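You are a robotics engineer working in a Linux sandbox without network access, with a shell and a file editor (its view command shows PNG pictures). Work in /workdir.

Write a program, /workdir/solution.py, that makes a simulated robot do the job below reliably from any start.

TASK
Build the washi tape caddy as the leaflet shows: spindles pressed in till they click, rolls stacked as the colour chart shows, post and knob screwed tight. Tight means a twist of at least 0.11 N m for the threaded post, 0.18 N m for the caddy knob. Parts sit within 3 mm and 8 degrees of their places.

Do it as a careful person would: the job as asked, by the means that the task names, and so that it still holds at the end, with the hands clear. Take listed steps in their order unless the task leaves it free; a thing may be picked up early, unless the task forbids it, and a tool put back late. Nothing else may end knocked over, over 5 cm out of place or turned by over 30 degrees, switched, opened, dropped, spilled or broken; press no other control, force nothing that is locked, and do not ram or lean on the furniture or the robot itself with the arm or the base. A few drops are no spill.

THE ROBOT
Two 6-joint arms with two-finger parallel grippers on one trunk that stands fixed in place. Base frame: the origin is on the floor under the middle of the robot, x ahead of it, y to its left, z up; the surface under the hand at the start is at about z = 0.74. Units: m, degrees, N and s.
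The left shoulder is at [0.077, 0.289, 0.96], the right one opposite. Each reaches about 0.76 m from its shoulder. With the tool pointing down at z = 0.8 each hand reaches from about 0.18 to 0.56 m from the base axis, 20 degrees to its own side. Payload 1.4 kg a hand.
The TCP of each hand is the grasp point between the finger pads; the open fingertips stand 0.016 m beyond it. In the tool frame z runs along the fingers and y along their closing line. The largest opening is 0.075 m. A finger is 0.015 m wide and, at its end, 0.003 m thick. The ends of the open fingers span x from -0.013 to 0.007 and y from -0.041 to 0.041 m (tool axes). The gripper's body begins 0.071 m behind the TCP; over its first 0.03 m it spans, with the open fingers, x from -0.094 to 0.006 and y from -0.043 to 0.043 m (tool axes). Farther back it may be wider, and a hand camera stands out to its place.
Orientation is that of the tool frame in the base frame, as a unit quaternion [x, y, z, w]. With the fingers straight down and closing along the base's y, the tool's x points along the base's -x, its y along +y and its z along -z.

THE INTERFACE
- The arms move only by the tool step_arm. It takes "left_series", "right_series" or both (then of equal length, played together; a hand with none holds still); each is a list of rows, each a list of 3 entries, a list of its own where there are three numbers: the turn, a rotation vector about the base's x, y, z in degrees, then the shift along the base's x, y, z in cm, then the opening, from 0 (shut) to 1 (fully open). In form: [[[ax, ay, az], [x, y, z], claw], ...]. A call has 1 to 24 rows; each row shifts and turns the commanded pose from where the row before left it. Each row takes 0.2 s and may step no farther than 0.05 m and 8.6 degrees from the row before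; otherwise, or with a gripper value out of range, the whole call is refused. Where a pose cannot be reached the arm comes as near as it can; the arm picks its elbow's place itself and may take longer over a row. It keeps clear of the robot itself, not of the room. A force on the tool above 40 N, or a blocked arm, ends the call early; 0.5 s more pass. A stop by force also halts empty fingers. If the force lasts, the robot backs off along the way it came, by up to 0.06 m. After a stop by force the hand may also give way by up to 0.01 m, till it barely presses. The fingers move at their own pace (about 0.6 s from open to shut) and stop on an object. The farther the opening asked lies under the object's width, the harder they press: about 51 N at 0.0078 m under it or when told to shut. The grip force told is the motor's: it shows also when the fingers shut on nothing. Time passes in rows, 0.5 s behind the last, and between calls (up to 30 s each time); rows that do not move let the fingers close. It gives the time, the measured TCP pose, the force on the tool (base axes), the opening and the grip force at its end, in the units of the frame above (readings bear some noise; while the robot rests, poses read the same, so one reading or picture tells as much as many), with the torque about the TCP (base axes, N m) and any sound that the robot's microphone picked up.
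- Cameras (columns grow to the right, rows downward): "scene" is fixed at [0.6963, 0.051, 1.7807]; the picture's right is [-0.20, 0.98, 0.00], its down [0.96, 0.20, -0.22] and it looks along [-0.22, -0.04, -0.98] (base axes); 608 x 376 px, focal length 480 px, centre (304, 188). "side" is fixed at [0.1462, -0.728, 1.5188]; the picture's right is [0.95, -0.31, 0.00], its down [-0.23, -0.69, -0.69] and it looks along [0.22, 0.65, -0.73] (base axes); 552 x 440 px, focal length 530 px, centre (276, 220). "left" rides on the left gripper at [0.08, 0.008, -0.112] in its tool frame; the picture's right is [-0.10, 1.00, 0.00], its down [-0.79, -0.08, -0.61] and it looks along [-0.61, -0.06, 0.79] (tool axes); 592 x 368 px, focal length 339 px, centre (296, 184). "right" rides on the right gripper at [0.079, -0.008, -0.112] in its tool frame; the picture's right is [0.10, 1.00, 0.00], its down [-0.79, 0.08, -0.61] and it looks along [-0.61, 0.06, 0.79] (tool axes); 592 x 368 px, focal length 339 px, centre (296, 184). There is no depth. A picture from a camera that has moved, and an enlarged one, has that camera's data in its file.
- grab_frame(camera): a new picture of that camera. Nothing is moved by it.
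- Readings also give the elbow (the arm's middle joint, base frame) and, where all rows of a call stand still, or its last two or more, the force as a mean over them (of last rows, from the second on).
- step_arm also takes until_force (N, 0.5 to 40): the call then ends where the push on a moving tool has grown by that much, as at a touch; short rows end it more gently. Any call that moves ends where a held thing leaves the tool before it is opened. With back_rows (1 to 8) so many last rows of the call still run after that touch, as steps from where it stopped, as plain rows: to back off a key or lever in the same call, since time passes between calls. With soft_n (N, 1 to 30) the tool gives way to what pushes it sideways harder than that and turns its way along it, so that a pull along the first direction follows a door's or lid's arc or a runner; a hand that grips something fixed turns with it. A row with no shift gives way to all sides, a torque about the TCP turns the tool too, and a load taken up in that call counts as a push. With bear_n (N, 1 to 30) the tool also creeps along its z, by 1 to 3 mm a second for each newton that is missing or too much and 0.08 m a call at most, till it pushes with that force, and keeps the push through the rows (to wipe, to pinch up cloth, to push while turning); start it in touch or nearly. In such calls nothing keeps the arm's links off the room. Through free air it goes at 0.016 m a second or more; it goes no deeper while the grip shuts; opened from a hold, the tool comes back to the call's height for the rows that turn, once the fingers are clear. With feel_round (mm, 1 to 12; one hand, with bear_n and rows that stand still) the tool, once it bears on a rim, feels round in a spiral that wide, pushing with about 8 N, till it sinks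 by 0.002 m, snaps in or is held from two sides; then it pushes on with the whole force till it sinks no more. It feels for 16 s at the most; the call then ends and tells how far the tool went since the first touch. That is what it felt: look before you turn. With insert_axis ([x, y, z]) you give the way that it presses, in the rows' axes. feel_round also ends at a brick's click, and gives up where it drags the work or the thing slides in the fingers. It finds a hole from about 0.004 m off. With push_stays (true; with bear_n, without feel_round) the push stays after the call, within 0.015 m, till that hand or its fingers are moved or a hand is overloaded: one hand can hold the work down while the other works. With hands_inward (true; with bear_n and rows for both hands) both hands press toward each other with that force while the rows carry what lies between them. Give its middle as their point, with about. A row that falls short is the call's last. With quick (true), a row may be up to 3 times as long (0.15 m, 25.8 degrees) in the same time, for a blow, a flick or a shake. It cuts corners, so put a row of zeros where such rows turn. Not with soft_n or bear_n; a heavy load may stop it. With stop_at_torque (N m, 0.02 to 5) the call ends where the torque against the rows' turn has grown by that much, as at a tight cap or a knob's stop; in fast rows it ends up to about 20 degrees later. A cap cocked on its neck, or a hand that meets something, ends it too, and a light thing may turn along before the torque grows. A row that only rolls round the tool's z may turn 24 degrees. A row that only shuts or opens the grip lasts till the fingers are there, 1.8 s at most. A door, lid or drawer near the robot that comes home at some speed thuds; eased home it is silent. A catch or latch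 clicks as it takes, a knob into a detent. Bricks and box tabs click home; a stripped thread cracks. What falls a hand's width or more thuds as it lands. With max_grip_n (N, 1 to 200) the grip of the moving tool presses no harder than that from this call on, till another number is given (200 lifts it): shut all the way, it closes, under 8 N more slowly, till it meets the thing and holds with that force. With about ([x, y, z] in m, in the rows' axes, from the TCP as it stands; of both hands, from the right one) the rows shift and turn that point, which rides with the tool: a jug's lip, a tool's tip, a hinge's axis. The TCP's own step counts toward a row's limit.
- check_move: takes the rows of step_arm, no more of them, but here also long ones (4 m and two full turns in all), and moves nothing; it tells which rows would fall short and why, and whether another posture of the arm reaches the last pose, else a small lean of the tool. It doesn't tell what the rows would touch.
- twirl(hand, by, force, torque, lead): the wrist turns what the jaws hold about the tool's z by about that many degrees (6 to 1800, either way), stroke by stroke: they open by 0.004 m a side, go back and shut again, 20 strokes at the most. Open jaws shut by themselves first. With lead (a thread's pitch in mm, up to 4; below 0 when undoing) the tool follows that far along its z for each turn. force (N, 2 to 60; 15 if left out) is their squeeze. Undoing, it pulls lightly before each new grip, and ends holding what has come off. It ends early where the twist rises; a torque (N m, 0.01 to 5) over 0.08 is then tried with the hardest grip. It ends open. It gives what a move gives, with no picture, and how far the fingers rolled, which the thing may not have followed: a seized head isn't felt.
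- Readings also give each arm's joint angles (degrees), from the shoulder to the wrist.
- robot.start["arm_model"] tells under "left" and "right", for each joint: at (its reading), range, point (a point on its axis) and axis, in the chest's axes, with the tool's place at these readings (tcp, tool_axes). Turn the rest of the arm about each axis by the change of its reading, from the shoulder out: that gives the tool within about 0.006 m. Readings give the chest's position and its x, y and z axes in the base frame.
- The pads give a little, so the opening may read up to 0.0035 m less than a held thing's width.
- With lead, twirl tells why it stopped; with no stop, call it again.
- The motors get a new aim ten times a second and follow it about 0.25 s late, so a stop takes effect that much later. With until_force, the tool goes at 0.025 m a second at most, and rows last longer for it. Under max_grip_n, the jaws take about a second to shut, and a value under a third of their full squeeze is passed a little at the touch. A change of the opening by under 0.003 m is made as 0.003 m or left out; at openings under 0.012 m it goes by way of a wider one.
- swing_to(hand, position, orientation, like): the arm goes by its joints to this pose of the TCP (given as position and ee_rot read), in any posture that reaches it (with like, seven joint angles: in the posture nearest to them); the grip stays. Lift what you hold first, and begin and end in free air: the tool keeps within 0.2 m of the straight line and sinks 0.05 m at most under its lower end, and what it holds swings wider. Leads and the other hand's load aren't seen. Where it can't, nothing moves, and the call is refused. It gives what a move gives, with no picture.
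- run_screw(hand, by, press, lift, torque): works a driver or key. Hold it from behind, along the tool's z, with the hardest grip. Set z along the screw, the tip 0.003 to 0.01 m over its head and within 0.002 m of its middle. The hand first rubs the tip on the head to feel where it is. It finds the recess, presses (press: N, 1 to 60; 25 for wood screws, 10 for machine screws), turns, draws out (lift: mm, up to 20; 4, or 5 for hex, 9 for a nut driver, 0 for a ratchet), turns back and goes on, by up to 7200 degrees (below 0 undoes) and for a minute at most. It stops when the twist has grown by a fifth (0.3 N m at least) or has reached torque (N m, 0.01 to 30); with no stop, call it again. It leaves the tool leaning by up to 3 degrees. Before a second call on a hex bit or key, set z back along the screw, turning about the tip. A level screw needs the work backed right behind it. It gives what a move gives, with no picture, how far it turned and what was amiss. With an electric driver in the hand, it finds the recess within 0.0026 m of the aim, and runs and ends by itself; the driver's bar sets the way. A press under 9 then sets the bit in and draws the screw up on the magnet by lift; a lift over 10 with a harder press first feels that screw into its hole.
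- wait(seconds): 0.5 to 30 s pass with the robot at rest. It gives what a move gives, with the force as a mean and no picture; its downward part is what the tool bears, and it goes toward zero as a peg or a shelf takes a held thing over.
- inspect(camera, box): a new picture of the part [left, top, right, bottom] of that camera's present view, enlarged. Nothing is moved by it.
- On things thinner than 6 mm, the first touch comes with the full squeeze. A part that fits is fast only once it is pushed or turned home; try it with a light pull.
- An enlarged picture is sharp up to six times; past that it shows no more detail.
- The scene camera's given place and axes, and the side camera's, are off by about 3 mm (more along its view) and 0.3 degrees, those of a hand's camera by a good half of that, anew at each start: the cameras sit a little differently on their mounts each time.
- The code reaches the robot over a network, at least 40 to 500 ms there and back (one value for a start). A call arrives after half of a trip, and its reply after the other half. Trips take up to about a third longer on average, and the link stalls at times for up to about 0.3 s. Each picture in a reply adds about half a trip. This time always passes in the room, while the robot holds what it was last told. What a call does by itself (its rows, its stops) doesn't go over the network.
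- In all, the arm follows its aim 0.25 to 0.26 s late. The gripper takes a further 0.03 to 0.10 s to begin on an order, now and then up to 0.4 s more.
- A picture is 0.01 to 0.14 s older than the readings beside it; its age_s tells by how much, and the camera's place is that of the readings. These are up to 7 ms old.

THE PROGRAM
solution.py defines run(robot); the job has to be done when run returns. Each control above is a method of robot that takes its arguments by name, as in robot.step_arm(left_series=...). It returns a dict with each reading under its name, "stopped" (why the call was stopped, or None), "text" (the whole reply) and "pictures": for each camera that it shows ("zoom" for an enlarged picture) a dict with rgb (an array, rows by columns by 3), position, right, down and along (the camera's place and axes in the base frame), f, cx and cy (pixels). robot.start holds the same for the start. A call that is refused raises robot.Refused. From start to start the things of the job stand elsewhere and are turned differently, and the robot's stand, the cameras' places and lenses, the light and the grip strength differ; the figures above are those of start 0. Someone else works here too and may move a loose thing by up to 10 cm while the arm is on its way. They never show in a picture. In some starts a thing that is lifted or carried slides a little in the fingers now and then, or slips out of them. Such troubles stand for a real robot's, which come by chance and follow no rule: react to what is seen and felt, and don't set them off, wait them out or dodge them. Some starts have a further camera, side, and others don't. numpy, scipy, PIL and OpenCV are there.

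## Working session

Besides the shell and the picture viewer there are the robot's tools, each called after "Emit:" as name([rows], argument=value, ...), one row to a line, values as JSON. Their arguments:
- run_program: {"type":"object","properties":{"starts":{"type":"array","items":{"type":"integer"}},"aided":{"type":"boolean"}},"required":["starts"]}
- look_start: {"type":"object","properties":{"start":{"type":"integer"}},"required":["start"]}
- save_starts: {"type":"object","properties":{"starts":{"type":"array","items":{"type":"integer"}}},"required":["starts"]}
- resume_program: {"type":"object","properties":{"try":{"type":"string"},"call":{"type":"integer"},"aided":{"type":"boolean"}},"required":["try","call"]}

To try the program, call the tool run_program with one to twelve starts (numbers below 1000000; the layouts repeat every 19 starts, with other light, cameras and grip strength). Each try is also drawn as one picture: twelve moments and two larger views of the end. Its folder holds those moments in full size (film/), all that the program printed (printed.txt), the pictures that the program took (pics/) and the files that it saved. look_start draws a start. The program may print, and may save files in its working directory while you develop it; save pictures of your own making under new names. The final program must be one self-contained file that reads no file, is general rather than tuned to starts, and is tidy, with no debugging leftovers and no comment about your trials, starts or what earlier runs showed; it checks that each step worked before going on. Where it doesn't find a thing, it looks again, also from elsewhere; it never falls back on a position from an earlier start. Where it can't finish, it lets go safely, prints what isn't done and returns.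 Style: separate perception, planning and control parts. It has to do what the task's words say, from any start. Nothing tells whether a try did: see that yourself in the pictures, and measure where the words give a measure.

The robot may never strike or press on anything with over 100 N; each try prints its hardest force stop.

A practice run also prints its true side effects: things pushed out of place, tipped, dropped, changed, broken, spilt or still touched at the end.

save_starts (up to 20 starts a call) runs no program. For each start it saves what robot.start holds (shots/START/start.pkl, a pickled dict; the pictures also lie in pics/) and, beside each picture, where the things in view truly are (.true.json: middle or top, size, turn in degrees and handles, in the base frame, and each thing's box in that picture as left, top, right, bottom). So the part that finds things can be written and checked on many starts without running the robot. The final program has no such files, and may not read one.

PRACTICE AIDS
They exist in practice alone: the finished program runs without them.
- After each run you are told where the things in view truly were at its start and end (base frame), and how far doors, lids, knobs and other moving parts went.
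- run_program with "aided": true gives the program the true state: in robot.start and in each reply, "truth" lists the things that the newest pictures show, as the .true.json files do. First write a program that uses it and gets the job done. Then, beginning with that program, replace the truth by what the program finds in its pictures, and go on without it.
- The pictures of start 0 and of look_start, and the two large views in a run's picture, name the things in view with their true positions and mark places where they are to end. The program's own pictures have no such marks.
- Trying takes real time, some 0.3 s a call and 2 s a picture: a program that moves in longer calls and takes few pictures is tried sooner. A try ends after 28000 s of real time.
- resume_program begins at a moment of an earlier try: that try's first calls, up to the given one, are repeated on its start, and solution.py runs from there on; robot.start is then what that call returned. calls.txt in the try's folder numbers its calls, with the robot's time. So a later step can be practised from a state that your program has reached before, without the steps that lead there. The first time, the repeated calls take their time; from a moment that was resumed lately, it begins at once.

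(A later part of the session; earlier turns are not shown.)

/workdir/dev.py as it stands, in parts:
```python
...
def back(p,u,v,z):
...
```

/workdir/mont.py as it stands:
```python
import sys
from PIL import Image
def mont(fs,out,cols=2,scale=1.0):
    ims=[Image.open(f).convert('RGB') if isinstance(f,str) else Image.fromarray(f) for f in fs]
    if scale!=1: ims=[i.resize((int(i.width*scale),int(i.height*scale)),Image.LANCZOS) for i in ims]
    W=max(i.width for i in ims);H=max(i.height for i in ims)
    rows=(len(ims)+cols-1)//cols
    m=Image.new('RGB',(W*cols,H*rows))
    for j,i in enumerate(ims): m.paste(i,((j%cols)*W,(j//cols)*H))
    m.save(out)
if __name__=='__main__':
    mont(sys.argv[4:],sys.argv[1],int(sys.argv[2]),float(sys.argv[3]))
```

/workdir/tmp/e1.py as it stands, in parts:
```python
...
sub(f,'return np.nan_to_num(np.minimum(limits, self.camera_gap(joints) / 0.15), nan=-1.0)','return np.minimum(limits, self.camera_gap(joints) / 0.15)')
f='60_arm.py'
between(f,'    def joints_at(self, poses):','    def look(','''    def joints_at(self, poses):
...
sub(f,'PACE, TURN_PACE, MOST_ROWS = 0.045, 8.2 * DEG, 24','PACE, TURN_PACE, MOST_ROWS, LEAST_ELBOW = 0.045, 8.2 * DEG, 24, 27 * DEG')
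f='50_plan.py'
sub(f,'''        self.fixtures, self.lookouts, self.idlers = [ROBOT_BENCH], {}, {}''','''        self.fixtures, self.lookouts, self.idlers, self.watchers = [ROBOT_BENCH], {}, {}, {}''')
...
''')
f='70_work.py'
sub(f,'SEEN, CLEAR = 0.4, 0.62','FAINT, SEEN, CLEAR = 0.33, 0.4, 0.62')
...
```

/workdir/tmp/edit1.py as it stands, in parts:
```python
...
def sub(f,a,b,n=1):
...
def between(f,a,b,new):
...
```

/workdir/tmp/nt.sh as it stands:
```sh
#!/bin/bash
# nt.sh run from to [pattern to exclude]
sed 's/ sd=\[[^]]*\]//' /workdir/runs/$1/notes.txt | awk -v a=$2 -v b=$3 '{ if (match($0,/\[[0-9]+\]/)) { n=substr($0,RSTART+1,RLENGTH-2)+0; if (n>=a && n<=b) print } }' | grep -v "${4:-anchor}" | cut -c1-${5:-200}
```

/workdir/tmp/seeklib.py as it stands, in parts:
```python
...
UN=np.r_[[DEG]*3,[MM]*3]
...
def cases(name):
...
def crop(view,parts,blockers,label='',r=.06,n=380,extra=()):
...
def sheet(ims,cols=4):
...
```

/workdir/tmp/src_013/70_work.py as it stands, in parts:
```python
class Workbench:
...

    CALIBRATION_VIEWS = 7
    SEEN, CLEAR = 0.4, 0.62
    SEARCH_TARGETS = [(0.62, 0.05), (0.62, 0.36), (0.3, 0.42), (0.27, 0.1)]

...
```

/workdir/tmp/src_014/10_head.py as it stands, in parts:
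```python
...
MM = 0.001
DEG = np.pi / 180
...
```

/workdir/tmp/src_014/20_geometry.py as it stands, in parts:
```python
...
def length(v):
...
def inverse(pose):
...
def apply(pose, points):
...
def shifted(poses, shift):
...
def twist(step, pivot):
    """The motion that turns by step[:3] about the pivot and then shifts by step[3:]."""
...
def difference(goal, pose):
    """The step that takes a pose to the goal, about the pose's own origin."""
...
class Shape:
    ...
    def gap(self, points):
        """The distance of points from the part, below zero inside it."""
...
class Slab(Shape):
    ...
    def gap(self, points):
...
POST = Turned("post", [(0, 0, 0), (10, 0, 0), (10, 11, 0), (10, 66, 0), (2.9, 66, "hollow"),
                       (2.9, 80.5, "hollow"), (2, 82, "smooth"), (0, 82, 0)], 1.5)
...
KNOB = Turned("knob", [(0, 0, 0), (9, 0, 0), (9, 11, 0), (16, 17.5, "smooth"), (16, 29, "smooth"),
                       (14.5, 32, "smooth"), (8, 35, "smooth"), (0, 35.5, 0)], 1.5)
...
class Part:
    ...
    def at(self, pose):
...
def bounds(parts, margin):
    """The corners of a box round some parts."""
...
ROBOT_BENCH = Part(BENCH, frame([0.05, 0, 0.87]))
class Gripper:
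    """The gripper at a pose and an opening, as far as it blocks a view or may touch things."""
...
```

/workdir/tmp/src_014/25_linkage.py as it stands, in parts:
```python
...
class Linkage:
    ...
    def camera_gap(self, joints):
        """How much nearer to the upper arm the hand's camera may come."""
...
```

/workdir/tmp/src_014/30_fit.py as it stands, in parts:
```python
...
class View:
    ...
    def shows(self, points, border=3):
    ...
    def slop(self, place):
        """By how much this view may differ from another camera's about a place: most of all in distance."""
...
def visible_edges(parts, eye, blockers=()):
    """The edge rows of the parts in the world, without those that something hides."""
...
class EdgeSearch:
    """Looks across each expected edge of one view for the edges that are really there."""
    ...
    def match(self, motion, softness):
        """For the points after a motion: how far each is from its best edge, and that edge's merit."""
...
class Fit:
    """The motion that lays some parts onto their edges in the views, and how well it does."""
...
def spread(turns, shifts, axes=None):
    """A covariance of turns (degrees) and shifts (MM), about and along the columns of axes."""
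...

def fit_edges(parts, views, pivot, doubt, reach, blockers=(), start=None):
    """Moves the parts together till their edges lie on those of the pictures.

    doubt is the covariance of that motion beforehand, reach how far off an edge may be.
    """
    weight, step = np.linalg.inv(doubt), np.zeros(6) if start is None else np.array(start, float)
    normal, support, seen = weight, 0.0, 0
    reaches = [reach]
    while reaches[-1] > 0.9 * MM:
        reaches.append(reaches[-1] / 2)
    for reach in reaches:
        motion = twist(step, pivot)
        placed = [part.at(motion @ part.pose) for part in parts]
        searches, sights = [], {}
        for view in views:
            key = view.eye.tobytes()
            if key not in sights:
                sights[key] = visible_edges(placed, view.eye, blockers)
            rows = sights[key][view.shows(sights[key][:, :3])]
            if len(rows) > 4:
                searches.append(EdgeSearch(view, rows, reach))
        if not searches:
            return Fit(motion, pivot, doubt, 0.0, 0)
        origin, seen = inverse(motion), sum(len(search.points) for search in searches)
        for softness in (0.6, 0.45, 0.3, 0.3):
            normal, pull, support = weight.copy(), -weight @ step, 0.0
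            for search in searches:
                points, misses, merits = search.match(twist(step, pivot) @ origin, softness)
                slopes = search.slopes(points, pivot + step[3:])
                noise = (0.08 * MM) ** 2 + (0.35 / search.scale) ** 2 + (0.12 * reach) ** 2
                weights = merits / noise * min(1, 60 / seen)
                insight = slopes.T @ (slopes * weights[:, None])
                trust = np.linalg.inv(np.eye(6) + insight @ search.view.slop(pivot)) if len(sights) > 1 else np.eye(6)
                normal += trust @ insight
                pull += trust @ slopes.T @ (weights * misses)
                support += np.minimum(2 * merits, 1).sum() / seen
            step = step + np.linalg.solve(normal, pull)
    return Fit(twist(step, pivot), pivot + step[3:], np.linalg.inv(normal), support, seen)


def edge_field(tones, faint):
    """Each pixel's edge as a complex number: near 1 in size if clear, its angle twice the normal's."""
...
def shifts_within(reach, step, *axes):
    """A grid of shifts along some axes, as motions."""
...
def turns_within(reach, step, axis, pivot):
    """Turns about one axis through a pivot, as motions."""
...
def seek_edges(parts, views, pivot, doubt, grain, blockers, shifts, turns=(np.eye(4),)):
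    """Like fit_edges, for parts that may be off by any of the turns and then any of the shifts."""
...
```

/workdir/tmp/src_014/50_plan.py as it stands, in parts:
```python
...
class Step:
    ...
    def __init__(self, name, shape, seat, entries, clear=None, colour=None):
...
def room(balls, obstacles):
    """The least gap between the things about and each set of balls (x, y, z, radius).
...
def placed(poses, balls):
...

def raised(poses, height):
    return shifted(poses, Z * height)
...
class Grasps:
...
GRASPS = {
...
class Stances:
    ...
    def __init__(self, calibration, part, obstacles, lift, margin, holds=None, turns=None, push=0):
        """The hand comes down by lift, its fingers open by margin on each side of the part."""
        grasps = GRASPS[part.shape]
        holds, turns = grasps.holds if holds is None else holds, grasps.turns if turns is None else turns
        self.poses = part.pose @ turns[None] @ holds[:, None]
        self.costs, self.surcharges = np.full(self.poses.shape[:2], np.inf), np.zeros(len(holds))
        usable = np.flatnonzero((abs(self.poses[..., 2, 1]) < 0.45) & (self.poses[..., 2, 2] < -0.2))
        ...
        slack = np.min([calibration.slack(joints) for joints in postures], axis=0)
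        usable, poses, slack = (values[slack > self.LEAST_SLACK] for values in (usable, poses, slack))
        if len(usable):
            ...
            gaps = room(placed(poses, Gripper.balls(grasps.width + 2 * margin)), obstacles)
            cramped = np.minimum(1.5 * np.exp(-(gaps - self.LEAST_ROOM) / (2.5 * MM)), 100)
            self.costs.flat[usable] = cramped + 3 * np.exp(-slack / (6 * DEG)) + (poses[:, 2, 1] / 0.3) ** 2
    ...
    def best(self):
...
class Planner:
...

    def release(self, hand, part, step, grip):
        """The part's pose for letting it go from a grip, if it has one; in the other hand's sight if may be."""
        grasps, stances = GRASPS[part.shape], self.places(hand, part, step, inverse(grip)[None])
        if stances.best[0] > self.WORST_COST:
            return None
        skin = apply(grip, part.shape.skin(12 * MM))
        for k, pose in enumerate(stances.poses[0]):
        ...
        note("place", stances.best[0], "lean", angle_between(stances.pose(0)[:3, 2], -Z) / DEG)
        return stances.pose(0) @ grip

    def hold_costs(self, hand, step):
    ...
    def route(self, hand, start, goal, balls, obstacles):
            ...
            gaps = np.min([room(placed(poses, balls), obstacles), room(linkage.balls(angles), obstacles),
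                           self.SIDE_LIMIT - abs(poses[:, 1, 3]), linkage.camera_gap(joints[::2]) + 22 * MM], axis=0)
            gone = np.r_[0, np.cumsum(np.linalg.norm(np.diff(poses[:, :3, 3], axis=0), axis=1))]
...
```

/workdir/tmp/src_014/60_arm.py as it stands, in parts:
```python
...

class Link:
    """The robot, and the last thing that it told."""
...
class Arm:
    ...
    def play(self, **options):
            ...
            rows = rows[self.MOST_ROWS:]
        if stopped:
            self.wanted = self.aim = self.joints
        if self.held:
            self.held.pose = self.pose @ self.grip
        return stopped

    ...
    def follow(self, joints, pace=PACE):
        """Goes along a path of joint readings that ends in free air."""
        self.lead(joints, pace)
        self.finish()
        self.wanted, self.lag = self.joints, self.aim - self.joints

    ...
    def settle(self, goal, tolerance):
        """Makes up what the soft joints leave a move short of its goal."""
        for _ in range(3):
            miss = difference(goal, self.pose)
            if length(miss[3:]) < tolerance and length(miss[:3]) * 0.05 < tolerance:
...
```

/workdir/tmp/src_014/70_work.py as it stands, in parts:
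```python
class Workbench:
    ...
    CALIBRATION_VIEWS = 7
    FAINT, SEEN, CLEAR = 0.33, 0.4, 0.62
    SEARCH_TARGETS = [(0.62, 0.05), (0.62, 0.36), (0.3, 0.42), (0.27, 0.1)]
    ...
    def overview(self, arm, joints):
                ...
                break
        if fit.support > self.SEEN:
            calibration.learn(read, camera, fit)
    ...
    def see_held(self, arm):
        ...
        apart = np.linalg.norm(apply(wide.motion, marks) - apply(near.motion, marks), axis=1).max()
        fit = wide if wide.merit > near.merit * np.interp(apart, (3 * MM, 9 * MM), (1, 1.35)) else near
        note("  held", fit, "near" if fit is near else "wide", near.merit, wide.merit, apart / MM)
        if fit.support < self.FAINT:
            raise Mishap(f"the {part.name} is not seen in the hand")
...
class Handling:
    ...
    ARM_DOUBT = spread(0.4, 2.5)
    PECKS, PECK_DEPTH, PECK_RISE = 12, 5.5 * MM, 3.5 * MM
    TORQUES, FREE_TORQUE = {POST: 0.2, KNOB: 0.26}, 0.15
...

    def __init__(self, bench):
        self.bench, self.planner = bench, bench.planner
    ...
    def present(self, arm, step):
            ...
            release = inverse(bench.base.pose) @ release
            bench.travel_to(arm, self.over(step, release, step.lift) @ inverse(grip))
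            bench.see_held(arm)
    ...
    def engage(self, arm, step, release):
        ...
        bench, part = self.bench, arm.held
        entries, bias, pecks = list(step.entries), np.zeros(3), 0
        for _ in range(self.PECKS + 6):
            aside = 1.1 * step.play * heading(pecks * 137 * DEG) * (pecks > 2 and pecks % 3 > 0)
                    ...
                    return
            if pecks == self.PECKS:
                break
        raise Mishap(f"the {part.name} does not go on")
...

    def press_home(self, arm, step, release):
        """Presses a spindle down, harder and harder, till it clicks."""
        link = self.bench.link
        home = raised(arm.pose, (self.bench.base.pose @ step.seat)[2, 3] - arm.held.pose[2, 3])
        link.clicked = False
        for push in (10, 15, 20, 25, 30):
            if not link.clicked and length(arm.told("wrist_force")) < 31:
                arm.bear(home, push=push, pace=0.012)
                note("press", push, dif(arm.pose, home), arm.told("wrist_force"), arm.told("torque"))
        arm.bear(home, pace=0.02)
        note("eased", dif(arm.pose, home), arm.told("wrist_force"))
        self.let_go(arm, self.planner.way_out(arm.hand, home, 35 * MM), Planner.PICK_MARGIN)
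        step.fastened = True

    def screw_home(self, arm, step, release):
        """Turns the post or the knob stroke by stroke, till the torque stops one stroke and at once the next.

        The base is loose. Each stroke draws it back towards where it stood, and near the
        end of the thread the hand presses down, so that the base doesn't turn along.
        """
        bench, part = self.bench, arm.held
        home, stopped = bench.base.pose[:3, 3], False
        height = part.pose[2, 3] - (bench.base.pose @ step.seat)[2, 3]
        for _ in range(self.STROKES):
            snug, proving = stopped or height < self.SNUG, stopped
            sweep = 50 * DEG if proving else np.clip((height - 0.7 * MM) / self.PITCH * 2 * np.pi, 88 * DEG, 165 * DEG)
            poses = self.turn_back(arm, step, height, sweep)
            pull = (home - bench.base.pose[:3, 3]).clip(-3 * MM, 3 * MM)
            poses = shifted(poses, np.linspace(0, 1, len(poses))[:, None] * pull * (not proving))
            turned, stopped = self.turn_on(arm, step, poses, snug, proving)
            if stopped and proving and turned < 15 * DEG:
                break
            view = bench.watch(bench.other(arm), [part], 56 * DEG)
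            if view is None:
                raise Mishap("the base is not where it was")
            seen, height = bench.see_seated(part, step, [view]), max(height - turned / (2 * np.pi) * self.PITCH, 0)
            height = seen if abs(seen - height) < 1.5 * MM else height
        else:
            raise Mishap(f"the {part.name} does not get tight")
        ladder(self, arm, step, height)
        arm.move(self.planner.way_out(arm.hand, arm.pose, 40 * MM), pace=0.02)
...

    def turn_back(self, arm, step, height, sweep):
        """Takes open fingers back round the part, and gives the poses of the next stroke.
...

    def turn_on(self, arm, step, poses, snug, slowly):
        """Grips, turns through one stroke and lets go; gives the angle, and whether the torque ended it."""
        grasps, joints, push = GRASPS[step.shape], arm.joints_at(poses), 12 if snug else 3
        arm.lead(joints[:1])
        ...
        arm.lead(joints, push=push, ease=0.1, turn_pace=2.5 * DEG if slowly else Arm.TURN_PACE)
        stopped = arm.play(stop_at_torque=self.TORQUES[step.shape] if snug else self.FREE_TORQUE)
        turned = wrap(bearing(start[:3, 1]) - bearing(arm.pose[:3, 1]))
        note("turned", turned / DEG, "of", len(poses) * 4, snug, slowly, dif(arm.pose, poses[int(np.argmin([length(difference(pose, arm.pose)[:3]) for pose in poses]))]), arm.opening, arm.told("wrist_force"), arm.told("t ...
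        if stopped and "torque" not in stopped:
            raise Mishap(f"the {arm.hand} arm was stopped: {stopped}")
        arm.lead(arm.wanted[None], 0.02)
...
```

View /workdir/tmp/o.png

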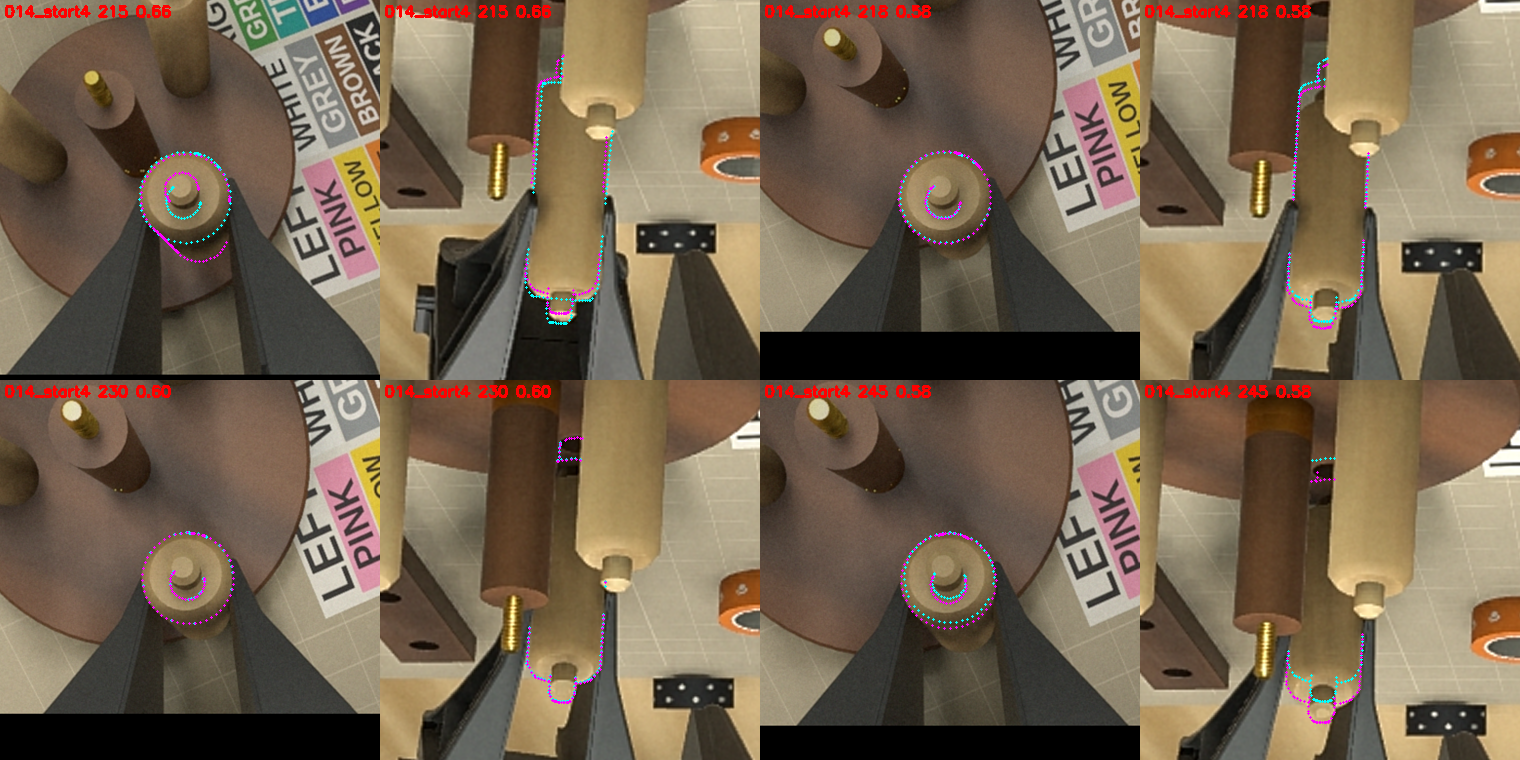

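```bash
cd /workdir/tmp; cat ../devlib.py | head -30; cat > h4.py <<'E'
from seeklib import *
np.set_printoptions(precision=2,suppress=True,linewidth=200)
c=[c for c in cases('014_start4') if c['n']==215][0]
part,views,bl,axes,pads=c['parts'][0],c['views'],c['blockers'],c['tool'][:3,:3],c['pivot']
near=fit_edges([part], views, pads, spread((1, 1.5, 1), (2, 1, 2), axes), 3 * MM, bl)
ims=[]
for name,f in (('near',near),('wide',Fit(c['fit'][0],pads,None,*c['fit'][1:])),('own',fit_edges([part], views[:1], pads, spread((1, 1.5, 1), (2, 1, 2), axes), 3 * MM, bl))):
    p=part.at(f.motion@part.pose)
    print(name,f.support,f.seen,f.merit,difference(p.pose,part.pose)/UN)
    for v in views:
        g=fit_edges([p],[v],pads,spread(.001,.001),0.8*MM,bl); print('   ',g.support,g.seen)
        ims.append(crop(v,[p],bl,name,r=.045,n=500))
sheet(ims,2)
E
python h4.py
```

```text
import glob,json,pickle,time,os
os.environ['OMP_NUM_THREADS']='1'; os.environ['OPENBLAS_NUM_THREADS']='1'
for _f in sorted(glob.glob('/workdir/src/[0-9]*.py')): exec(compile(open(_f).read(),_f,'exec'))
from PIL import Image
from mont import mont
np.set_printoptions(precision=4,suppress=True,linewidth=170)
def loadpic(path):
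    p=json.load(open(path.replace('.png','.json'))); p['rgb']=np.array(Image.open(path).convert('RGB')); return p
def start(i): return pickle.load(open(f'/workdir/shots/{i}/start.pkl','rb'))
def truth(i):
    d={}
    for f in glob.glob(f'/workdir/shots/{i%19}/pics/*.true.json'):
        for t in json.load(open(f))['things']: d[(t['name'],tuple(t['centre']))]=t
    return list(d.values())
def draw(view,parts,blockers=(),im=None,col=(0,255,255)):
    im=view.rgb.copy() if im is None else im
    if not parts: return im
    rows=visible_edges(parts,view.eye,blockers); rows=rows[view.shows(rows[:,:3])]
    for u in view.project(rows[:,:3]): im[int(u[1]),int(u[0])]=col
    return im
def read_pose(r,h): return frame(r[h+'_position'],Rotation.from_quat(r[h+'_ee_rot']).as_matrix())
def stitched(tiles):
    T=list(tiles.values()); c=np.array([[t['cx'],t['cy']] for t in T]); top=c.max(0); off=np.round(top-c).astype(int)
    H,W=T[0]['rgb'].shape[:2]; im=np.zeros((off[:,1].max()+H,off[:,0].max()+W,3),np.uint8)
    for t,(u,v) in zip(T,off): im[v:v+t['rgb'].shape[0],u:u+t['rgb'].shape[1]]=t['rgb']
    return View(dict(T[0],rgb=im,cx=top[0],cy=top[1]))
def collected(i):
    st,tiles,log=pickle.load(open(f'/workdir/runs/008_start{i}/log.pkl','rb')); return st,stitched(tiles),log
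SH={s.name:s for s in (MAT,CHART,BASE,RACK,PLATE,ROLL,POST,SPINDLE,KNOB)}
def cut(V,parts,c=None,r=.055,n=220,blockers=()):
near 0.5176382320798296 225 5.514573481197444 [-0.87  0.33  0.01 -0.57 -0.6   2.25]
    0.5013651644569067 118
    0.6058071168386318 105
wide 0.6555354515863469 285 8.534420686316343 [-16.77   3.51   0.22  -3.74 -17.16   5.7 ]
    0.7878683534468913 160
    0.5248345828142605 124
own 0.7914887608746284 120 7.0271572943414276 [-0.95  0.33  0.01 -0.27 -0.66  2.84]
    0.8072617368894278 120
    0.3645765177518958 108
```

View /workdir/tmp/o.png

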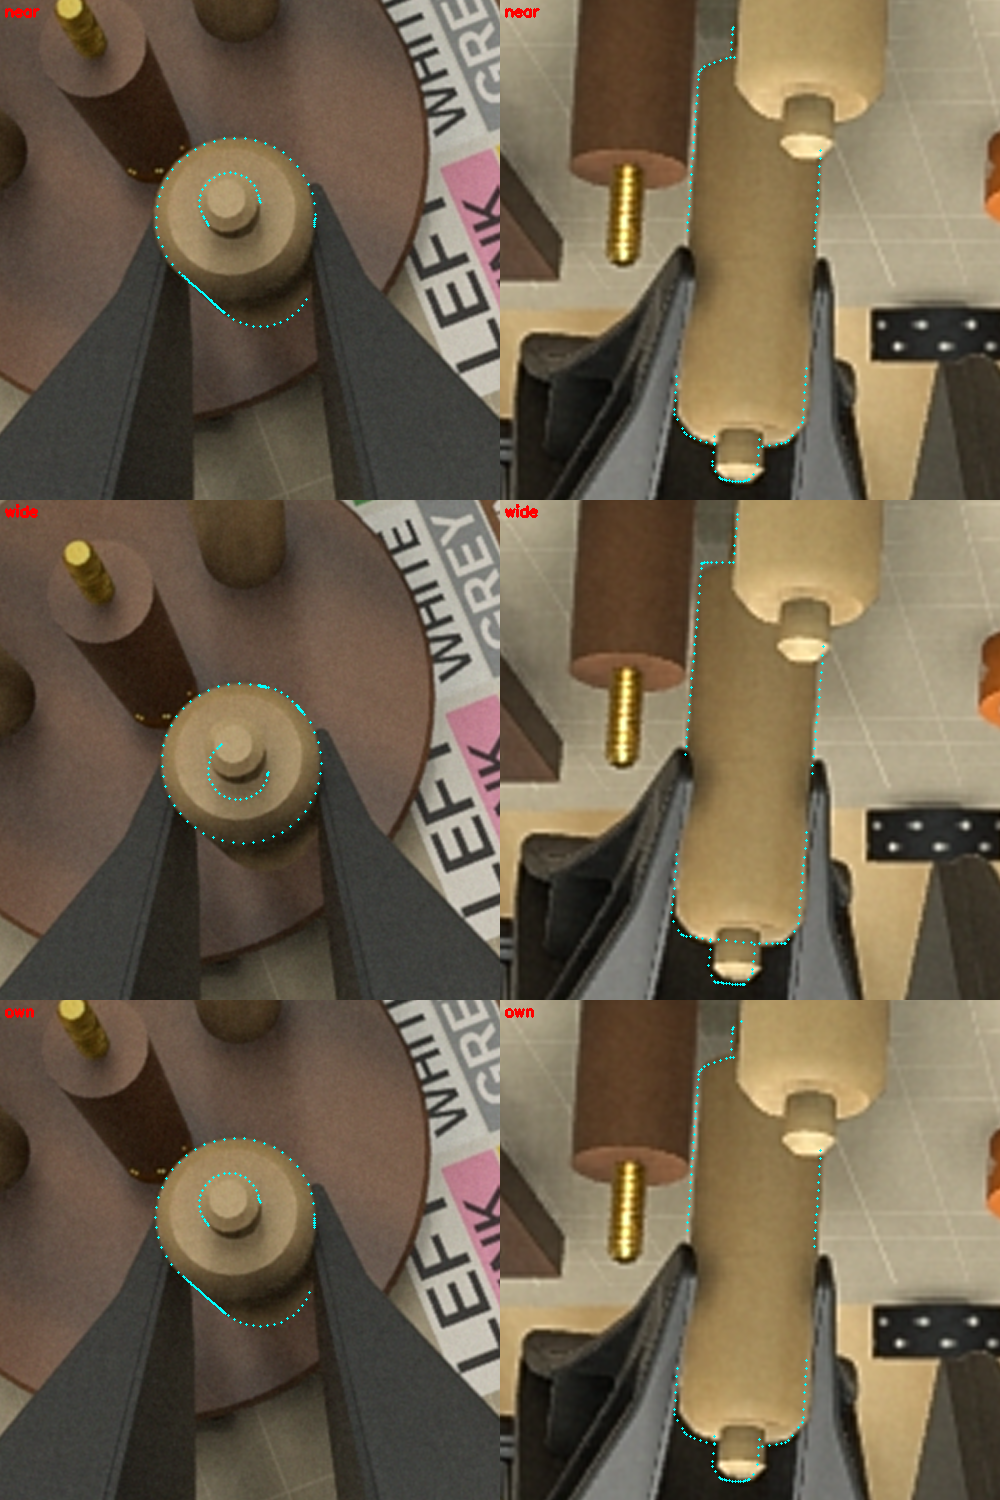

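```bash
cd /workdir/tmp; cat edit1.py | head -20; cat h1.py; cat > h5.py <<'E'
# near/wide decisions on the stored cases
from seeklib import *
np.set_printoptions(precision=1,suppress=True,linewidth=200)
res=[]
for name in sys.argv[2:]:
  for c in cases(name):
    if c['who']!='see_held': continue
    part,views,bl,axes,pads=c['parts'][0],c['views'],c['blockers'],c['tool'][:3,:3],c['pivot']
    near = fit_edges([part], views, pads, spread((1, 1.5, 1), (2, 1, 2), axes), 3 * MM, bl)
    wide = seek_edges([part], views, pads, spread((0.5, 1.5, 0.5), (1.5, 0.7, 1.5), axes), MM, bl,
                          shifts_within(16 * MM, 1.5 * MM, axes[:, 0], axes[:, 2]), turns_within(21 * DEG, 3 * DEG, axes[:, 1], pads))
    marks = bounds([part], 0.0)
    apart = np.linalg.norm(apply(wide.motion, marks) - apply(near.motion, marks), axis=1).max()
    res.append((name,c['n'],part.shape.name,near.support,near.seen,wide.support,wide.seen,apart/MM,near.motion,wide.motion,part.pose,c['tool']))
pickle.dump(res,open(sys.argv[1],'wb'))
E
(timeout 560 python h5.py old_a.pkl 014_start4 013_start0 013_start3 & timeout 560 python h5.py old_b.pkl 014_start5 013_start4 013_start5 013_start7; wait); ls -la old_*.pkl
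```

```text
import re
def sub(f,a,b,n=1):
    s=open('/workdir/src/'+f).read(); assert s.count(a)>=1,(f,a); assert n==0 or s.count(a)==n,(f,a,s.count(a)); open('/workdir/src/'+f,'w').write(s.replace(a,b))
def between(f,a,b,new):
    s=open('/workdir/src/'+f).read(); i=s.index(a); j=s.index(b,i) if b else len(s); open('/workdir/src/'+f,'w').write(s[:i]+new+s[j:])
from seeklib import *
import time
rng=np.random.default_rng(0); out=[]
for name in sys.argv[1:]:
  for c in cases(name):
    if c['who']!='see_held': continue
    part=c['parts'][0]; tool=c['tool']; axes=tool[:3,:3]; pads=c['pivot']; V=c['views']; B=c['blockers']
    def both(p):
        near=fit_edges([p],V,pads,spread((1,1.5,1),(2,1,2),axes),3*MM,B)
        wide=seek_edges([p],V,pads,c['doubt'],MM,B,c['shifts'],c['turns'])
        return near,wide
    def dist(a,b): return np.linalg.norm(apply(a,part.shape.skin(12*MM))-apply(b,part.shape.skin(12*MM)),axis=1).max()/MM if part.shape is PLATE else max(length(apply(a,Z*h)-apply(b,Z*h)) for h in (0,2*part.shape.middle[2]))/MM
    near,wide=both(part); true=near.motion@part.pose
    s=f"{name[-1]} {c['n']} {part.name:14s} v{len(V)} near {near.support:.2f}/{near.seen} {near.merit:.1f} d{dist(true,part.pose):.1f} wide {wide.support:.2f}/{wide.seen} {wide.merit:.1f} d{dist(wide.motion@part.pose,true):.1f}"
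    down=-Z+axes[:,1]*axes[2,1]; k=rng.integers(3)
    slip=twist(np.r_[axes[:,1]*rng.uniform(6,14)*DEG*rng.choice([-1,1])*(k>0),-unit(down)*rng.uniform(4,13)*MM*(k!=1)],pads)
    p=part.at(slip@true); n2,w2=both(p)
    s+=f" | slip{k} {dist(p.pose,true):.1f} near {n2.support:.2f}/{n2.seen} {n2.merit:.1f} e{dist(n2.motion@p.pose,true):.1f} wide {w2.support:.2f}/{w2.seen} {w2.merit:.1f} e{dist(w2.motion@p.pose,true):.1f}"
    print(s,flush=True)
-rw-r--r-- 1 agent agent 55276 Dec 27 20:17 old_a.pkl
-rw-r--r-- 1 agent agent 83612 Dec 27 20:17 old_b.pkl
```

```bash
cd /workdir/tmp; cat > e2.py <<'E'
from edit1 import *
between('30_fit.py','def fit_edges(','def edge_field(','''def fit_edges(parts, views, pivot, doubt, reach, blockers=(), start=None):
    """Moves the parts together till their edges lie on those of the pictures.

    doubt is the covariance of that motion beforehand, reach how far off an edge may be.
    Where the views come from different cameras, each may see the parts a little aside.
    """
    weight, step = np.linalg.inv(doubt), np.zeros(6) if start is None else np.array(start, float)
    eyes = [view.eye.tobytes() for view in views]
    slops, asides = [view.slop(pivot) * (len(set(eyes)) > 1) for view in views], np.zeros((len(views), 6))
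    reaches = [reach]
    while reaches[-1] > 0.9 * MM:
        reaches.append(reaches[-1] / 2)
    for reach in reaches:
        searches, sights = {}, {}
        for k, (view, eye) in enumerate(zip(views, eyes)):
            motion = twist(step + asides[k], pivot)
            if eye not in sights:
                sights[eye] = visible_edges([part.at(motion @ part.pose) for part in parts], view.eye, blockers)
            rows = sights[eye][view.shows(sights[eye][:, :3])]
            if len(rows) > 4:
                searches[k] = EdgeSearch(view, rows, reach), inverse(motion)
        if not searches:
            return Fit(twist(step, pivot), pivot, doubt, 0.0, 0)
        seen = sum(len(search.points) for search, _ in searches.values())
        for softness in (0.6, 0.45, 0.3, 0.3):
            normals, pulls, support = np.zeros((len(views), 6, 6)), np.zeros((len(views), 6)), 0.0
            for k, (search, origin) in searches.items():
                points, misses, merits = search.match(twist(step + asides[k], pivot) @ origin, softness)
                slopes = search.slopes(points, pivot + step[3:])
                noise = (0.08 * MM) ** 2 + (0.35 / search.scale) ** 2 + (0.12 * reach) ** 2
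                weighted = slopes.T * merits / noise * min(1, 60 / seen)
                trust = np.linalg.inv(np.eye(6) + weighted @ slopes @ slops[k])
                normals[k], pulls[k] = trust @ weighted @ slopes, trust @ weighted @ (misses + slopes @ asides[k])
                support += np.minimum(2 * merits, 1).sum() / seen
            covariance = np.linalg.inv(weight + normals.sum(0))
            change = covariance @ (pulls.sum(0) - weight @ step)
            step, asides = step + change, np.einsum("kij,kj->ki", slops, pulls - normals @ change)
    return Fit(twist(step, pivot), pivot + step[3:], covariance, support, seen)


''')
E
python e2.py; (timeout 560 python h5.py new_a.pkl 014_start4 013_start0 013_start3 & timeout 560 python h5.py new_b.pkl 014_start5 013_start4 013_start5 013_start7; wait); cat > h6.py <<'E'
import pickle,numpy as np
L=lambda p: pickle.load(open(p+'_a.pkl','rb'))+pickle.load(open(p+'_b.pkl','rb'))
old,new=L('old'),L('new')
m=lambda s,n:(s-.15)*n**.5
print('mean near support',np.mean([o[3] for o in old]),np.mean([o[3] for o in new]))
sh=[np.linalg.norm((o[8]@o[10])[:3,3]-(n[8]@n[10])[:3,3])*1e3 for o,n in zip(old,new)]; print('change of near',np.percentile(sh,[50,90,99]))
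for o,n in zip(old,new):
    if (o[7]>3 and m(*o[5:7])>m(*o[3:5])) or (n[7]>3 and m(*n[5:7])>m(*n[3:5])):
        print(o[0][1:],o[1],f'{o[2]:8.8s}',' | '.join(f'near {x[3]:.2f}/{x[4]} wide {x[5]:.2f}/{x[6]} apart {x[7]:4.1f} ratio {m(*x[5:7])/m(*x[3:5]):.2f} capped {m(x[5],min(x[4],x[6]))/m(*x[3:5]):.2f}' for x in (o,n)))
E
python h6.py
```

```text
mean near support 0.6448883646854948 0.7576629150407783
change of near [0.09884723 0.37080816 2.22705438]
14_start4 215 spindle  near 0.52/225 wide 0.66/285 apart 20.6 ratio 1.55 capped 1.38 | near 0.81/227 wide 0.72/261 apart 20.6 ratio 0.92 capped 0.86
14_start4 588 plate    near 0.21/491 wide 0.52/493 apart 10.7 ratio 6.20 capped 6.19 | near 0.23/489 wide 0.64/489 apart 10.3 ratio 6.35 capped 6.35
13_start3 181 spindle  near 0.50/191 wide 0.52/235 apart 22.4 ratio 1.17 capped 1.06 | near 0.89/192 wide 0.89/193 apart  0.3 ratio 1.00 capped 1.00
13_start3 184 spindle  near 0.34/221 wide 0.46/207 apart 21.8 ratio 1.55 capped 1.55 | near 0.53/238 wide 0.82/207 apart 21.7 ratio 1.64 capped 1.64
13_start3 228 spindle  near 0.54/193 wide 0.52/241 apart 30.8 ratio 1.05 capped 0.94 | near 0.89/190 wide 0.51/241 apart 24.5 ratio 0.55 capped 0.49
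13_start3 231 spindle  near 0.36/220 wide 0.30/248 apart 14.9 ratio 0.72 capped 0.68 | near 0.37/220 wide 0.54/251 apart 14.2 ratio 1.93 capped 1.80
14_start5 145 spindle  near 0.50/229 wide 0.50/268 apart 20.1 ratio 1.06 capped 0.98 | near 0.79/217 wide 0.64/231 apart  4.3 ratio 0.79 capped 0.77
14_start5 157 spindle  near 0.46/225 wide 0.51/225 apart  3.6 ratio 1.19 capped 1.19 | near 0.79/216 wide 0.80/224 apart  1.6 ratio 1.04 capped 1.02
13_start7 56 post     near 0.48/248 wide 0.54/248 apart  4.1 ratio 1.17 capped 1.17 | near 0.59/247 wide 0.60/247 apart  3.3 ratio 1.03 capped 1.03
```

```bash
cd /workdir/tmp; python - <<'E'
import pickle,numpy as np
L=lambda p: pickle.load(open(p+'_a.pkl','rb'))+pickle.load(open(p+'_b.pkl','rb'))
new=L('new')
for sh in set(n[2] for n in new):
    v=sorted((round(max(n[3],n[5]),2),n[0][1:],n[1]) for n in new if n[2]==sh); print(sh,len(v),v[:7],np.median([x[0] for x in v]))
E
```

```text
plate 15 [(np.float64(0.62), '14_start4', 591), (np.float64(0.62), '14_start4', 594), (np.float64(0.62), '14_start5', 495), (np.float64(0.63), '14_start4', 600), (np.float64(0.64), '14_start4', 588), (np.float64(0.64), '14_start4', 597), (np.float64(0.65), '13_start5', 520)] 0.66
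roll 75 [(np.float64(0.63), '14_start4', 320), (np.float64(0.69), '14_start5', 454), (np.float64(0.7), '14_start4', 478), (np.float64(0.71), '13_start5', 237), (np.float64(0.72), '13_start5', 240), (np.float64(0.73), '13_start5', 352), (np.float64(0.73), '13_start5', 372)] 0.81
knob 20 [(np.float64(0.75), '14_start4', 623), (np.float64(0.77), '13_start5', 574), (np.float64(0.77), '14_start4', 620), (np.float64(0.77), '14_start4', 626), (np.float64(0.81), '13_start5', 562), (np.float64(0.81), '13_start5', 565), (np.float64(0.81), '14_start5', 514)] 0.82
post 23 [(np.float64(0.56), '13_start7', 65), (np.float64(0.6), '13_start7', 56), (np.float64(0.61), '13_start4', 67), (np.float64(0.62), '13_start7', 62), (np.float64(0.64), '14_start4', 67), (np.float64(0.65), '13_start4', 64), (np.float64(0.65), '13_start7', 59)] 0.68
spindle 60 [(np.float64(0.54), '13_start3', 231), (np.float64(0.56), '14_start4', 239), (np.float64(0.65), '13_start5', 203), (np.float64(0.66), '13_start5', 191), (np.float64(0.66), '13_start5', 194), (np.float64(0.66), '13_start5', 200), (np.float64(0.66), '14_start4', 218)] 0.8
```

```bash
cd /workdir; grep -n "\] place \(6\.\|2[0-9]\)\|\] pick .* \(2[0-9]\|[6-9]\)\.[0-9]* sup" runs/014_start*/notes.txt | cut -c1-150; tmp/nt.sh 014_start0 505 560 "anchor\|follow" 170 | head -50; grep -h "\] peck" runs/014_start*/notes.txt | awk '{print $3}' | sort -n | uniq -c
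```

```text
runs/014_start2/notes.txt:187:[260] pick black roll left 23.55 sup=0.96/151 d=[ 0.13 -0.16 -0.   -0.28 -1.09  1.25] sd=[0.22 0.18 0.5  0.22 0.04 0.18]
runs/014_start2/notes.txt:190:[272] pick black roll right 22.05 sup=0.97/151 d=[ 0.06 -0.01 -0.    0.79  0.75  0.15] sd=[0.15 0.14 0.5  0.24 0.11 0.09
runs/014_start2/notes.txt:193:[276] place 22.18 lean 55
runs/014_start2/notes.txt:212:[293] pick brown roll right 7.881 sup=0.95/151 d=[-0.16 -0.01  0.    2.72 -1.53  0.01] sd=[0.16 0.15 0.5  0.27 0.08 0.1 
runs/014_start2/notes.txt:215:[298] place 6.729 lean 55
runs/014_start2/notes.txt:261:[335] pick grey roll right 6.166 sup=0.97/151 d=[-0.19 -0.18  0.    2.04 -2.52  0.33] sd=[0.16 0.15 0.5  0.27 0.09 0.1 ]
runs/014_start2/notes.txt:434:[529] pick plate right 9.738 sup=0.78/165 d=[-0.6  -0.66 -0.23  2.63 -1.06  2.1 ] sd=[0.14 0.09 0.2  0.25 0.11 0.11]
runs/014_start2/notes.txt:437:[540] pick plate right 8.238 sup=0.66/289 d=[ 0.38 -0.2  -0.66  4.56  2.46  0.84] sd=[0.1  0.12 0.15 0.53 0.11 0.19]
runs/014_start5/notes.txt:113:[175] pick spindle left 9.215 sup=0.82/183 d=[-0.06 -0.01  0.11  1.85 -2.37 -0.91] sd=[0.26 0.5  0.11 0.09 0.09 0.32]
runs/014_start7/notes.txt:9:[55] place 6.85e-05 lean 50
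[505] pick knob right 0.6488 sup=0.71/125 d=[-0.52 -0.05  0.   -6.05 -4.4  -0.38]
[509] shut 0.0304 29.8 [-0.17 -0.01  0.04 -0.46 -0.85 -0.63]
[511] place 0.1544 lean 45
[514]   held sup=0.73/136 d=[-0.95 -1.28  0.01  0.53 -0.17 -0.37] near 6.792 6.7 0.3644
[514] align [  0.78   0.25   0.09   3.41   2.13 -13.75]
[517]   held sup=0.72/137 d=[-0.01 -0.11  0.   -0.19 -0.31  0.14] wide 6.49 6.669 0.06121
[520]   held sup=0.73/133 d=[ 0.12  0.64  0.01  0.1   0.1  -0.21] wide 6.534 6.635 0.4145
[520] peck 0 before [ 0.38  0.19 -0.38 -0.17 -1.85 -1.  ] after [-0.5  -0.02 -0.14  0.3  -0.5  -1.78] aside [0. 0.] [-0.3, 1.4, 6.7]
[522] turned 35.22 of 80 False False [ 0.16 -0.41 -0.81 -0.97 -0.88 -0.74] 0.0304 [-7.3, -4.8, 3.9] [-0.12, 0.16, 0.12]
[524]   seated sup=0.84/88 d=[ 0.07 -0.05 -0.   -0.29 -0.11  2.37] [-0.28 -0.09  6.37]
[527] turned 135.2 of 140 False False [ 0.82  1.03  1.2  -3.39  1.73 -5.06] 0.0306 [-2.7, -3.4, 1.4] [-0.18, 0.24, 0.08]
[529]   seated sup=0.81/89 d=[ 0.03 -0.07 -0.   -0.26 -0.08  1.99] [-0.24 -0.07  5.99]
[532] turned 135.3 of 140 False False [ 0.76  0.84  0.83 -3.79  2.08 -4.95] 0.0306 [-7.5, -7.4, 0.4] [-0.13, 0.13, 0.08]
[534]   seated sup=0.80/86 d=[ 0.02 -0.02  0.   -0.33 -0.09  1.65] [-0.32 -0.09  5.65]
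[537] turned 135 of 140 False False [ 0.91  0.8   1.1  -4.24  2.33 -4.73] 0.0306 [-7.5, -6.3, 1.3] [-0.02, 0.15, 0.09]
[539]   seated sup=0.78/86 d=[-0.01 -0.07 -0.   -0.32 -0.08  1.25] [-0.3  -0.09  5.25]
[542] turned 135 of 140 False False [ 0.72  0.76  1.31 -3.88  1.89 -3.79] 0.0306 [-8.8, -7.7, 1.3] [-0.09, 0.07, 0.08]
[544]   seated sup=0.79/81 d=[ 0.02 -0.08  0.   -0.39 -0.1   1.39] [-0.36 -0.09  5.39]
[547] turned 134.9 of 140 False False [ 1.53  1.19  1.13 -5.74  4.29 -4.93] 0.0306 [6.5, 7.7, 4.2] [-0.03, 0.15, 0.03]
[549]   seated sup=0.77/82 d=[ 0.01 -0.06  0.   -0.32 -0.09  0.92] [-0.3  -0.09  4.92]
[552] turned 139.9 of 144 False False [ 1.44  0.77  0.72 -4.72  4.23 -5.06] 0.0306 [3.3, 3.9, 4.2] [-0.01, 0.09, 0.1]
[554]   seated sup=0.80/83 d=[ 0.02 -0.03 -0.   -0.26 -0.08  0.44] [-0.25 -0.07  4.44]
[557] turned 135.3 of 140 False False [ 1.37  0.92  0.86 -4.34  3.47 -4.65] 0.0306 [-7.3, -5.7, 1.5] [-0.09, 0.14, 0.07]
[559]   seated sup=0.82/85 d=[ 0.01 -0.04 -0.   -0.27 -0.07  0.1 ] [-0.26 -0.07  4.1 ]
    105 0
     17 1
     11 2
      8 3
      8 4
      6 5
      4 6
      3 7
      2 8
      1 9
      1 10
      1 11
```

```bash
cd /workdir/tmp; cat > e3.py <<'E'
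from edit1 import *
# bench
sub('50_plan.py','''def raised(poses, height):''','''def bench_room(poses, balls):
    """The least gap between the robot's bench and some balls, at each of the tool's poses."""
    balls = placed(poses, balls)
    return (ROBOT_BENCH.gap(balls[..., :3]) - balls[..., 3]).min(-1)


def raised(poses, height):''')
sub('50_plan.py','''        """The hand comes down by lift, its fingers open by margin on each side of the part."""
''','''        """The hand comes down by lift, its fingers open by margin on each side of the part.

        It has to clear the robot's bench both truly and by its readings, which the robot itself goes by.
        """
''')
between('50_plan.py','''        usable, poses, slack = (values''','''            cramped =''','''        reached = slack > self.LEAST_SLACK
        usable, poses, slack = usable[reached], poses[reached], slack[reached]
        if len(usable):
            obstacles = [other for other in obstacles if length(other.middle - part.middle) < 0.27 + other.shape.extent]
            balls = Gripper.balls(grasps.width + 2 * margin)
            gaps = room(placed(poses, balls), obstacles)
            if ROBOT_BENCH.gap(part.middle) < 0.25:
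                for tool in (lifted[reached], *(calibration.linkage.tool(joints[reached]) for joints in postures[:2])):
                    gaps = np.minimum(gaps, bench_room(tool, balls) - 6 * MM)
''')
sub('50_plan.py','''                           self.SIDE_LIMIT - abs(poses[:, 1, 3]), linkage.camera_gap(joints[::2]) + 22 * MM], axis=0)''',
'''                           bench_room(linkage.tool(joints[::2]), balls) + 12 * MM,
                           self.SIDE_LIMIT - abs(poses[:, 1, 3]), linkage.camera_gap(joints[::2]) + 22 * MM], axis=0)''')
# release
between('50_plan.py','''    def release(self''','''        skin = apply(grip''','''    def release(self, hand, part, step, grip):
        """The part's pose for letting it go from a grip, in the other hand's sight if may be, and its cost."""
        grasps, stances = GRASPS[part.shape], self.places(hand, part, step, inverse(grip)[None])
        cost = stances.best[0]
''')
sub('50_plan.py','''        return stances.pose(0) @ grip
''','''        return stances.pose(0) @ grip, cost
''')
between('70_work.py','''        for _ in range(3):
            grip = arm.grip''','''            bench.travel_to(arm, self.over(step, release, step.lift)''','''        limit = Planner.WORST_COST
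        for _ in range(3):
            grip = arm.grip
            release, cost = self.planner.release(arm.hand, part, step, grip)
            if cost > limit:
                break
            release, limit = inverse(bench.base.pose) @ release, min(limit, max(cost, Planner.FAIR_COST) + 2)
''')
# held
sub('70_work.py','''    FAINT, SEEN, CLEAR = 0.33, 0.4, 0.62''','''    SEEN, CLEAR = 0.4, 0.62''')
sub('70_work.py','self.FAINT','self.SEEN')
sub('70_work.py','''        fit = wide if wide.merit > near.merit''','''        wide.seen = min(wide.seen, near.seen)
        fit = wide if wide.merit > near.merit''')
# engage
sub('70_work.py','''        entries, bias, pecks = list(step.entries), np.zeros(3), 0
''','''        entries, bias, pecks, home = list(step.entries), np.zeros(3), 0, bench.base.pose[:3, 3]
''')
sub('70_work.py','''            if pecks == self.PECKS:
''','''            if pecks == self.PECKS or length(bench.base.pose[:3, 3] - home) > self.DRAG:
''')
between('70_work.py','''    PECKS, PECK_DEPTH''','''    def __init__(self, bench)''','''    PECKS, PECK_DEPTH, PECK_RISE, DRAG = 10, 5.5 * MM, 3.5 * MM, 10 * MM
    TORQUES = {POST: 0.2, KNOB: 0.26}
    STROKES, SWEEP, PROVING_SWEEP, STROKE_PUSH = 60, 104 * DEG, 50 * DEG, 11

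''')
# press
between('70_work.py','''    def press_home(''','''    def turn_back(''','''    def press_home(self, arm, step, release):
        """Presses a spindle down, harder and harder, till it clicks. One that isn't in its socket is kept in hand."""
        bench, part = self.bench, arm.held
        level = (bench.base.pose @ step.seat)[2, 3]
        home = raised(arm.pose, level - part.pose[2, 3])
        bench.link.clicked = False
        for push in (10, 15, 20, 25, 30):
            if not bench.link.clicked and length(arm.told("wrist_force")) < 31:
                arm.bear(home, push=push, pace=0.012)
                note("press", push, dif(arm.pose, home), arm.told("wrist_force"), arm.told("torque"))
        arm.bear(home, pace=0.02)
        note("eased", dif(arm.pose, home), arm.told("wrist_force"))
        if not bench.link.clicked:
            bench.see_held(arm)
            if part.pose[2, 3] - level > step.entries[0] - 2 * MM:
                step.part = None
                raise Mishap(f"the {part.name} has missed its socket")
        self.let_go(arm, self.planner.way_out(arm.hand, home, 35 * MM), Planner.PICK_MARGIN)
        step.fastened = True

    def screw_home(self, arm, step, release):
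        """Turns the post or the knob stroke by stroke, till the torque stops one stroke and at once the next.

        The base is loose. The hand presses it down so that it doesn't turn along, and each
        stroke draws it back towards where it stood.
        """
        bench, part = self.bench, arm.held
        home, stopped = bench.base.pose[:3, 3], False
        height = part.pose[2, 3] - (bench.base.pose @ step.seat)[2, 3]
        for _ in range(self.STROKES):
            proving = stopped
            poses = self.turn_back(arm, step, height, self.PROVING_SWEEP if proving else self.SWEEP)
            pull = (home - bench.base.pose[:3, 3]).clip(-3 * MM, 3 * MM) * (not proving)
            turned, stopped = self.turn_on(arm, step, shifted(poses, np.linspace(0, 1, len(poses))[:, None] * pull), proving)
            if stopped and proving and turned < 15 * DEG:
                break
            view = bench.watch(bench.other(arm), [part], 56 * DEG)
            if view is None:
                raise Mishap("the base is not where it was")
            seen = bench.see_seated(part, step, [view])
            height = seen if np.isfinite(seen) else height
        else:
            raise Mishap(f"the {part.name} does not get tight")
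        arm.move(self.planner.way_out(arm.hand, arm.pose, 40 * MM), pace=0.02)
        step.fastened = True

''')
sub('70_work.py','''    def turn_on(self, arm, step, poses, snug, slowly):''','''    def turn_on(self, arm, step, poses, slowly):''')
sub('70_work.py','''arm.joints_at(poses), 12 if snug else 3''','''arm.joints_at(poses), self.STROKE_PUSH''')
sub('70_work.py','''self.TORQUES[step.shape] if snug else self.FREE_TORQUE''','''self.TORQUES[step.shape]''')
sub('70_work.py','''len(poses) * 4, snug, slowly''','''len(poses) * 4, slowly''')
# back off
sub('60_arm.py','''        """Goes along a path of joint readings that ends in free air."""
        self.lead(joints, pace)
        self.finish()
''','''        """Goes along a path of joint readings that ends in free air; where it is blocked it goes a little way back."""
        self.lead(joints, pace)
        try:
            self.finish()
        except Blocked:
            reached = np.linalg.norm(joints - self.joints, axis=1).argmin()
            self.lead(joints[max(reached - len(joints) // 5, 0):reached + 1][::-1], pace)
            self.play()
            raise
''')
sub('60_arm.py','''class Link:''','''class Blocked(Mishap):
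    """An arm was stopped on its way."""


class Link:''')
sub('60_arm.py','''        if stopped:
            raise Mishap(f"the {self.hand} arm was stopped: {stopped}")
        if self.held and not self.spans(self.held.shape):
            raise Mishap(f"the {self.held.name} has slipped out")
''','''        if self.held and (not self.spans(self.held.shape) or "left the tool" in str(stopped)):
            raise Mishap(f"the {self.held.name} has slipped out")
        if stopped:
            raise Blocked(f"the {self.hand} arm was stopped: {stopped}")
''')
sub('70_work.py','''            raise Mishap(f"the {arm.hand} arm was stopped: {stopped}")''','''            raise Blocked(f"the {arm.hand} arm was stopped: {stopped}")''')
E
python e3.py; cd ..; grep -n "seated" runs/014_start[0257]/notes.txt | awk -F'[][]' '{print $1,$2,$(NF-1)}' | sed -n '1,200p' | awk '{printf "%s ", $NF} END {print ""}'
```

```text
4.15 3.67 3.31 2.98 2.57 2.17 1.83 1.41 1.09 0.62 0.37 0.3 0.3 0.11 -0.61 0.09 -0.65 0.09 0.13 0.44 -0.11 -0.3 -0.11 -0.08 0.26 0.18 0.54 0.27 0.18 6.37 5.99 5.65 5.25 5.39 4.92 4.44 4.1 3.72 3.32 2.92 2.48 2.19 1.76 1.4 1.02 0.9 0.82 3.97 3.59 3.23 3. 2.74 2.44 2.35 2.04 1.86 1.59 1.28 1.07 0.71 0.5 0.21 0.01 0.18 -0.24 0.25 -0.1 0.85 -1.02 0.32 0.32 0.59 0.45 0.35 0.13 0.12 0.29 -0.02 0.28 0.69 6.42 6.23 6.1 5.99 5.77 5.67 5.47 5.34 5.19 5.17 5.02 4.82 4.72 4.56 4.46 4.19 4.05 3.95 3.78 3.64 3.59 3.53 3.41 3.22 3.16 2.99 2.84 2.73 2.58 2.4 2.31 2.2 2.01 1.92 1.81 1.69 1.65 1.41 1.28 1.1 1.09 1.11 1. 4.34 3.85 3.51 3.03 2.63 2.36 1.93 1.55 1.26 0.8 0.53 0.35 0.19 -0.12 0.01 0.3 0.02 -0.13 0.04 0.26 3.06 0.09 -0.09 -0.43 -0.09 0.29 0.13 0.14 0.24 0.28 6.24 5.71 5.18 4.42 4.42 3.79 3.29 2.86 2.33 1.89 1.41 1. 0.7 0.5 0.31 0.42 0.35 0.81 0.72 3.87 3.71 3.29 2.82 2.52 2. 1.69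 1.24 0.86 0.42 0.17 0.07 0.11 0.29 0.79 0.43 -0.23 -0.12 0.08 0.51 1.85 1.27 2.64 0.12 0.49 0.21 -0.01 0.28 
```

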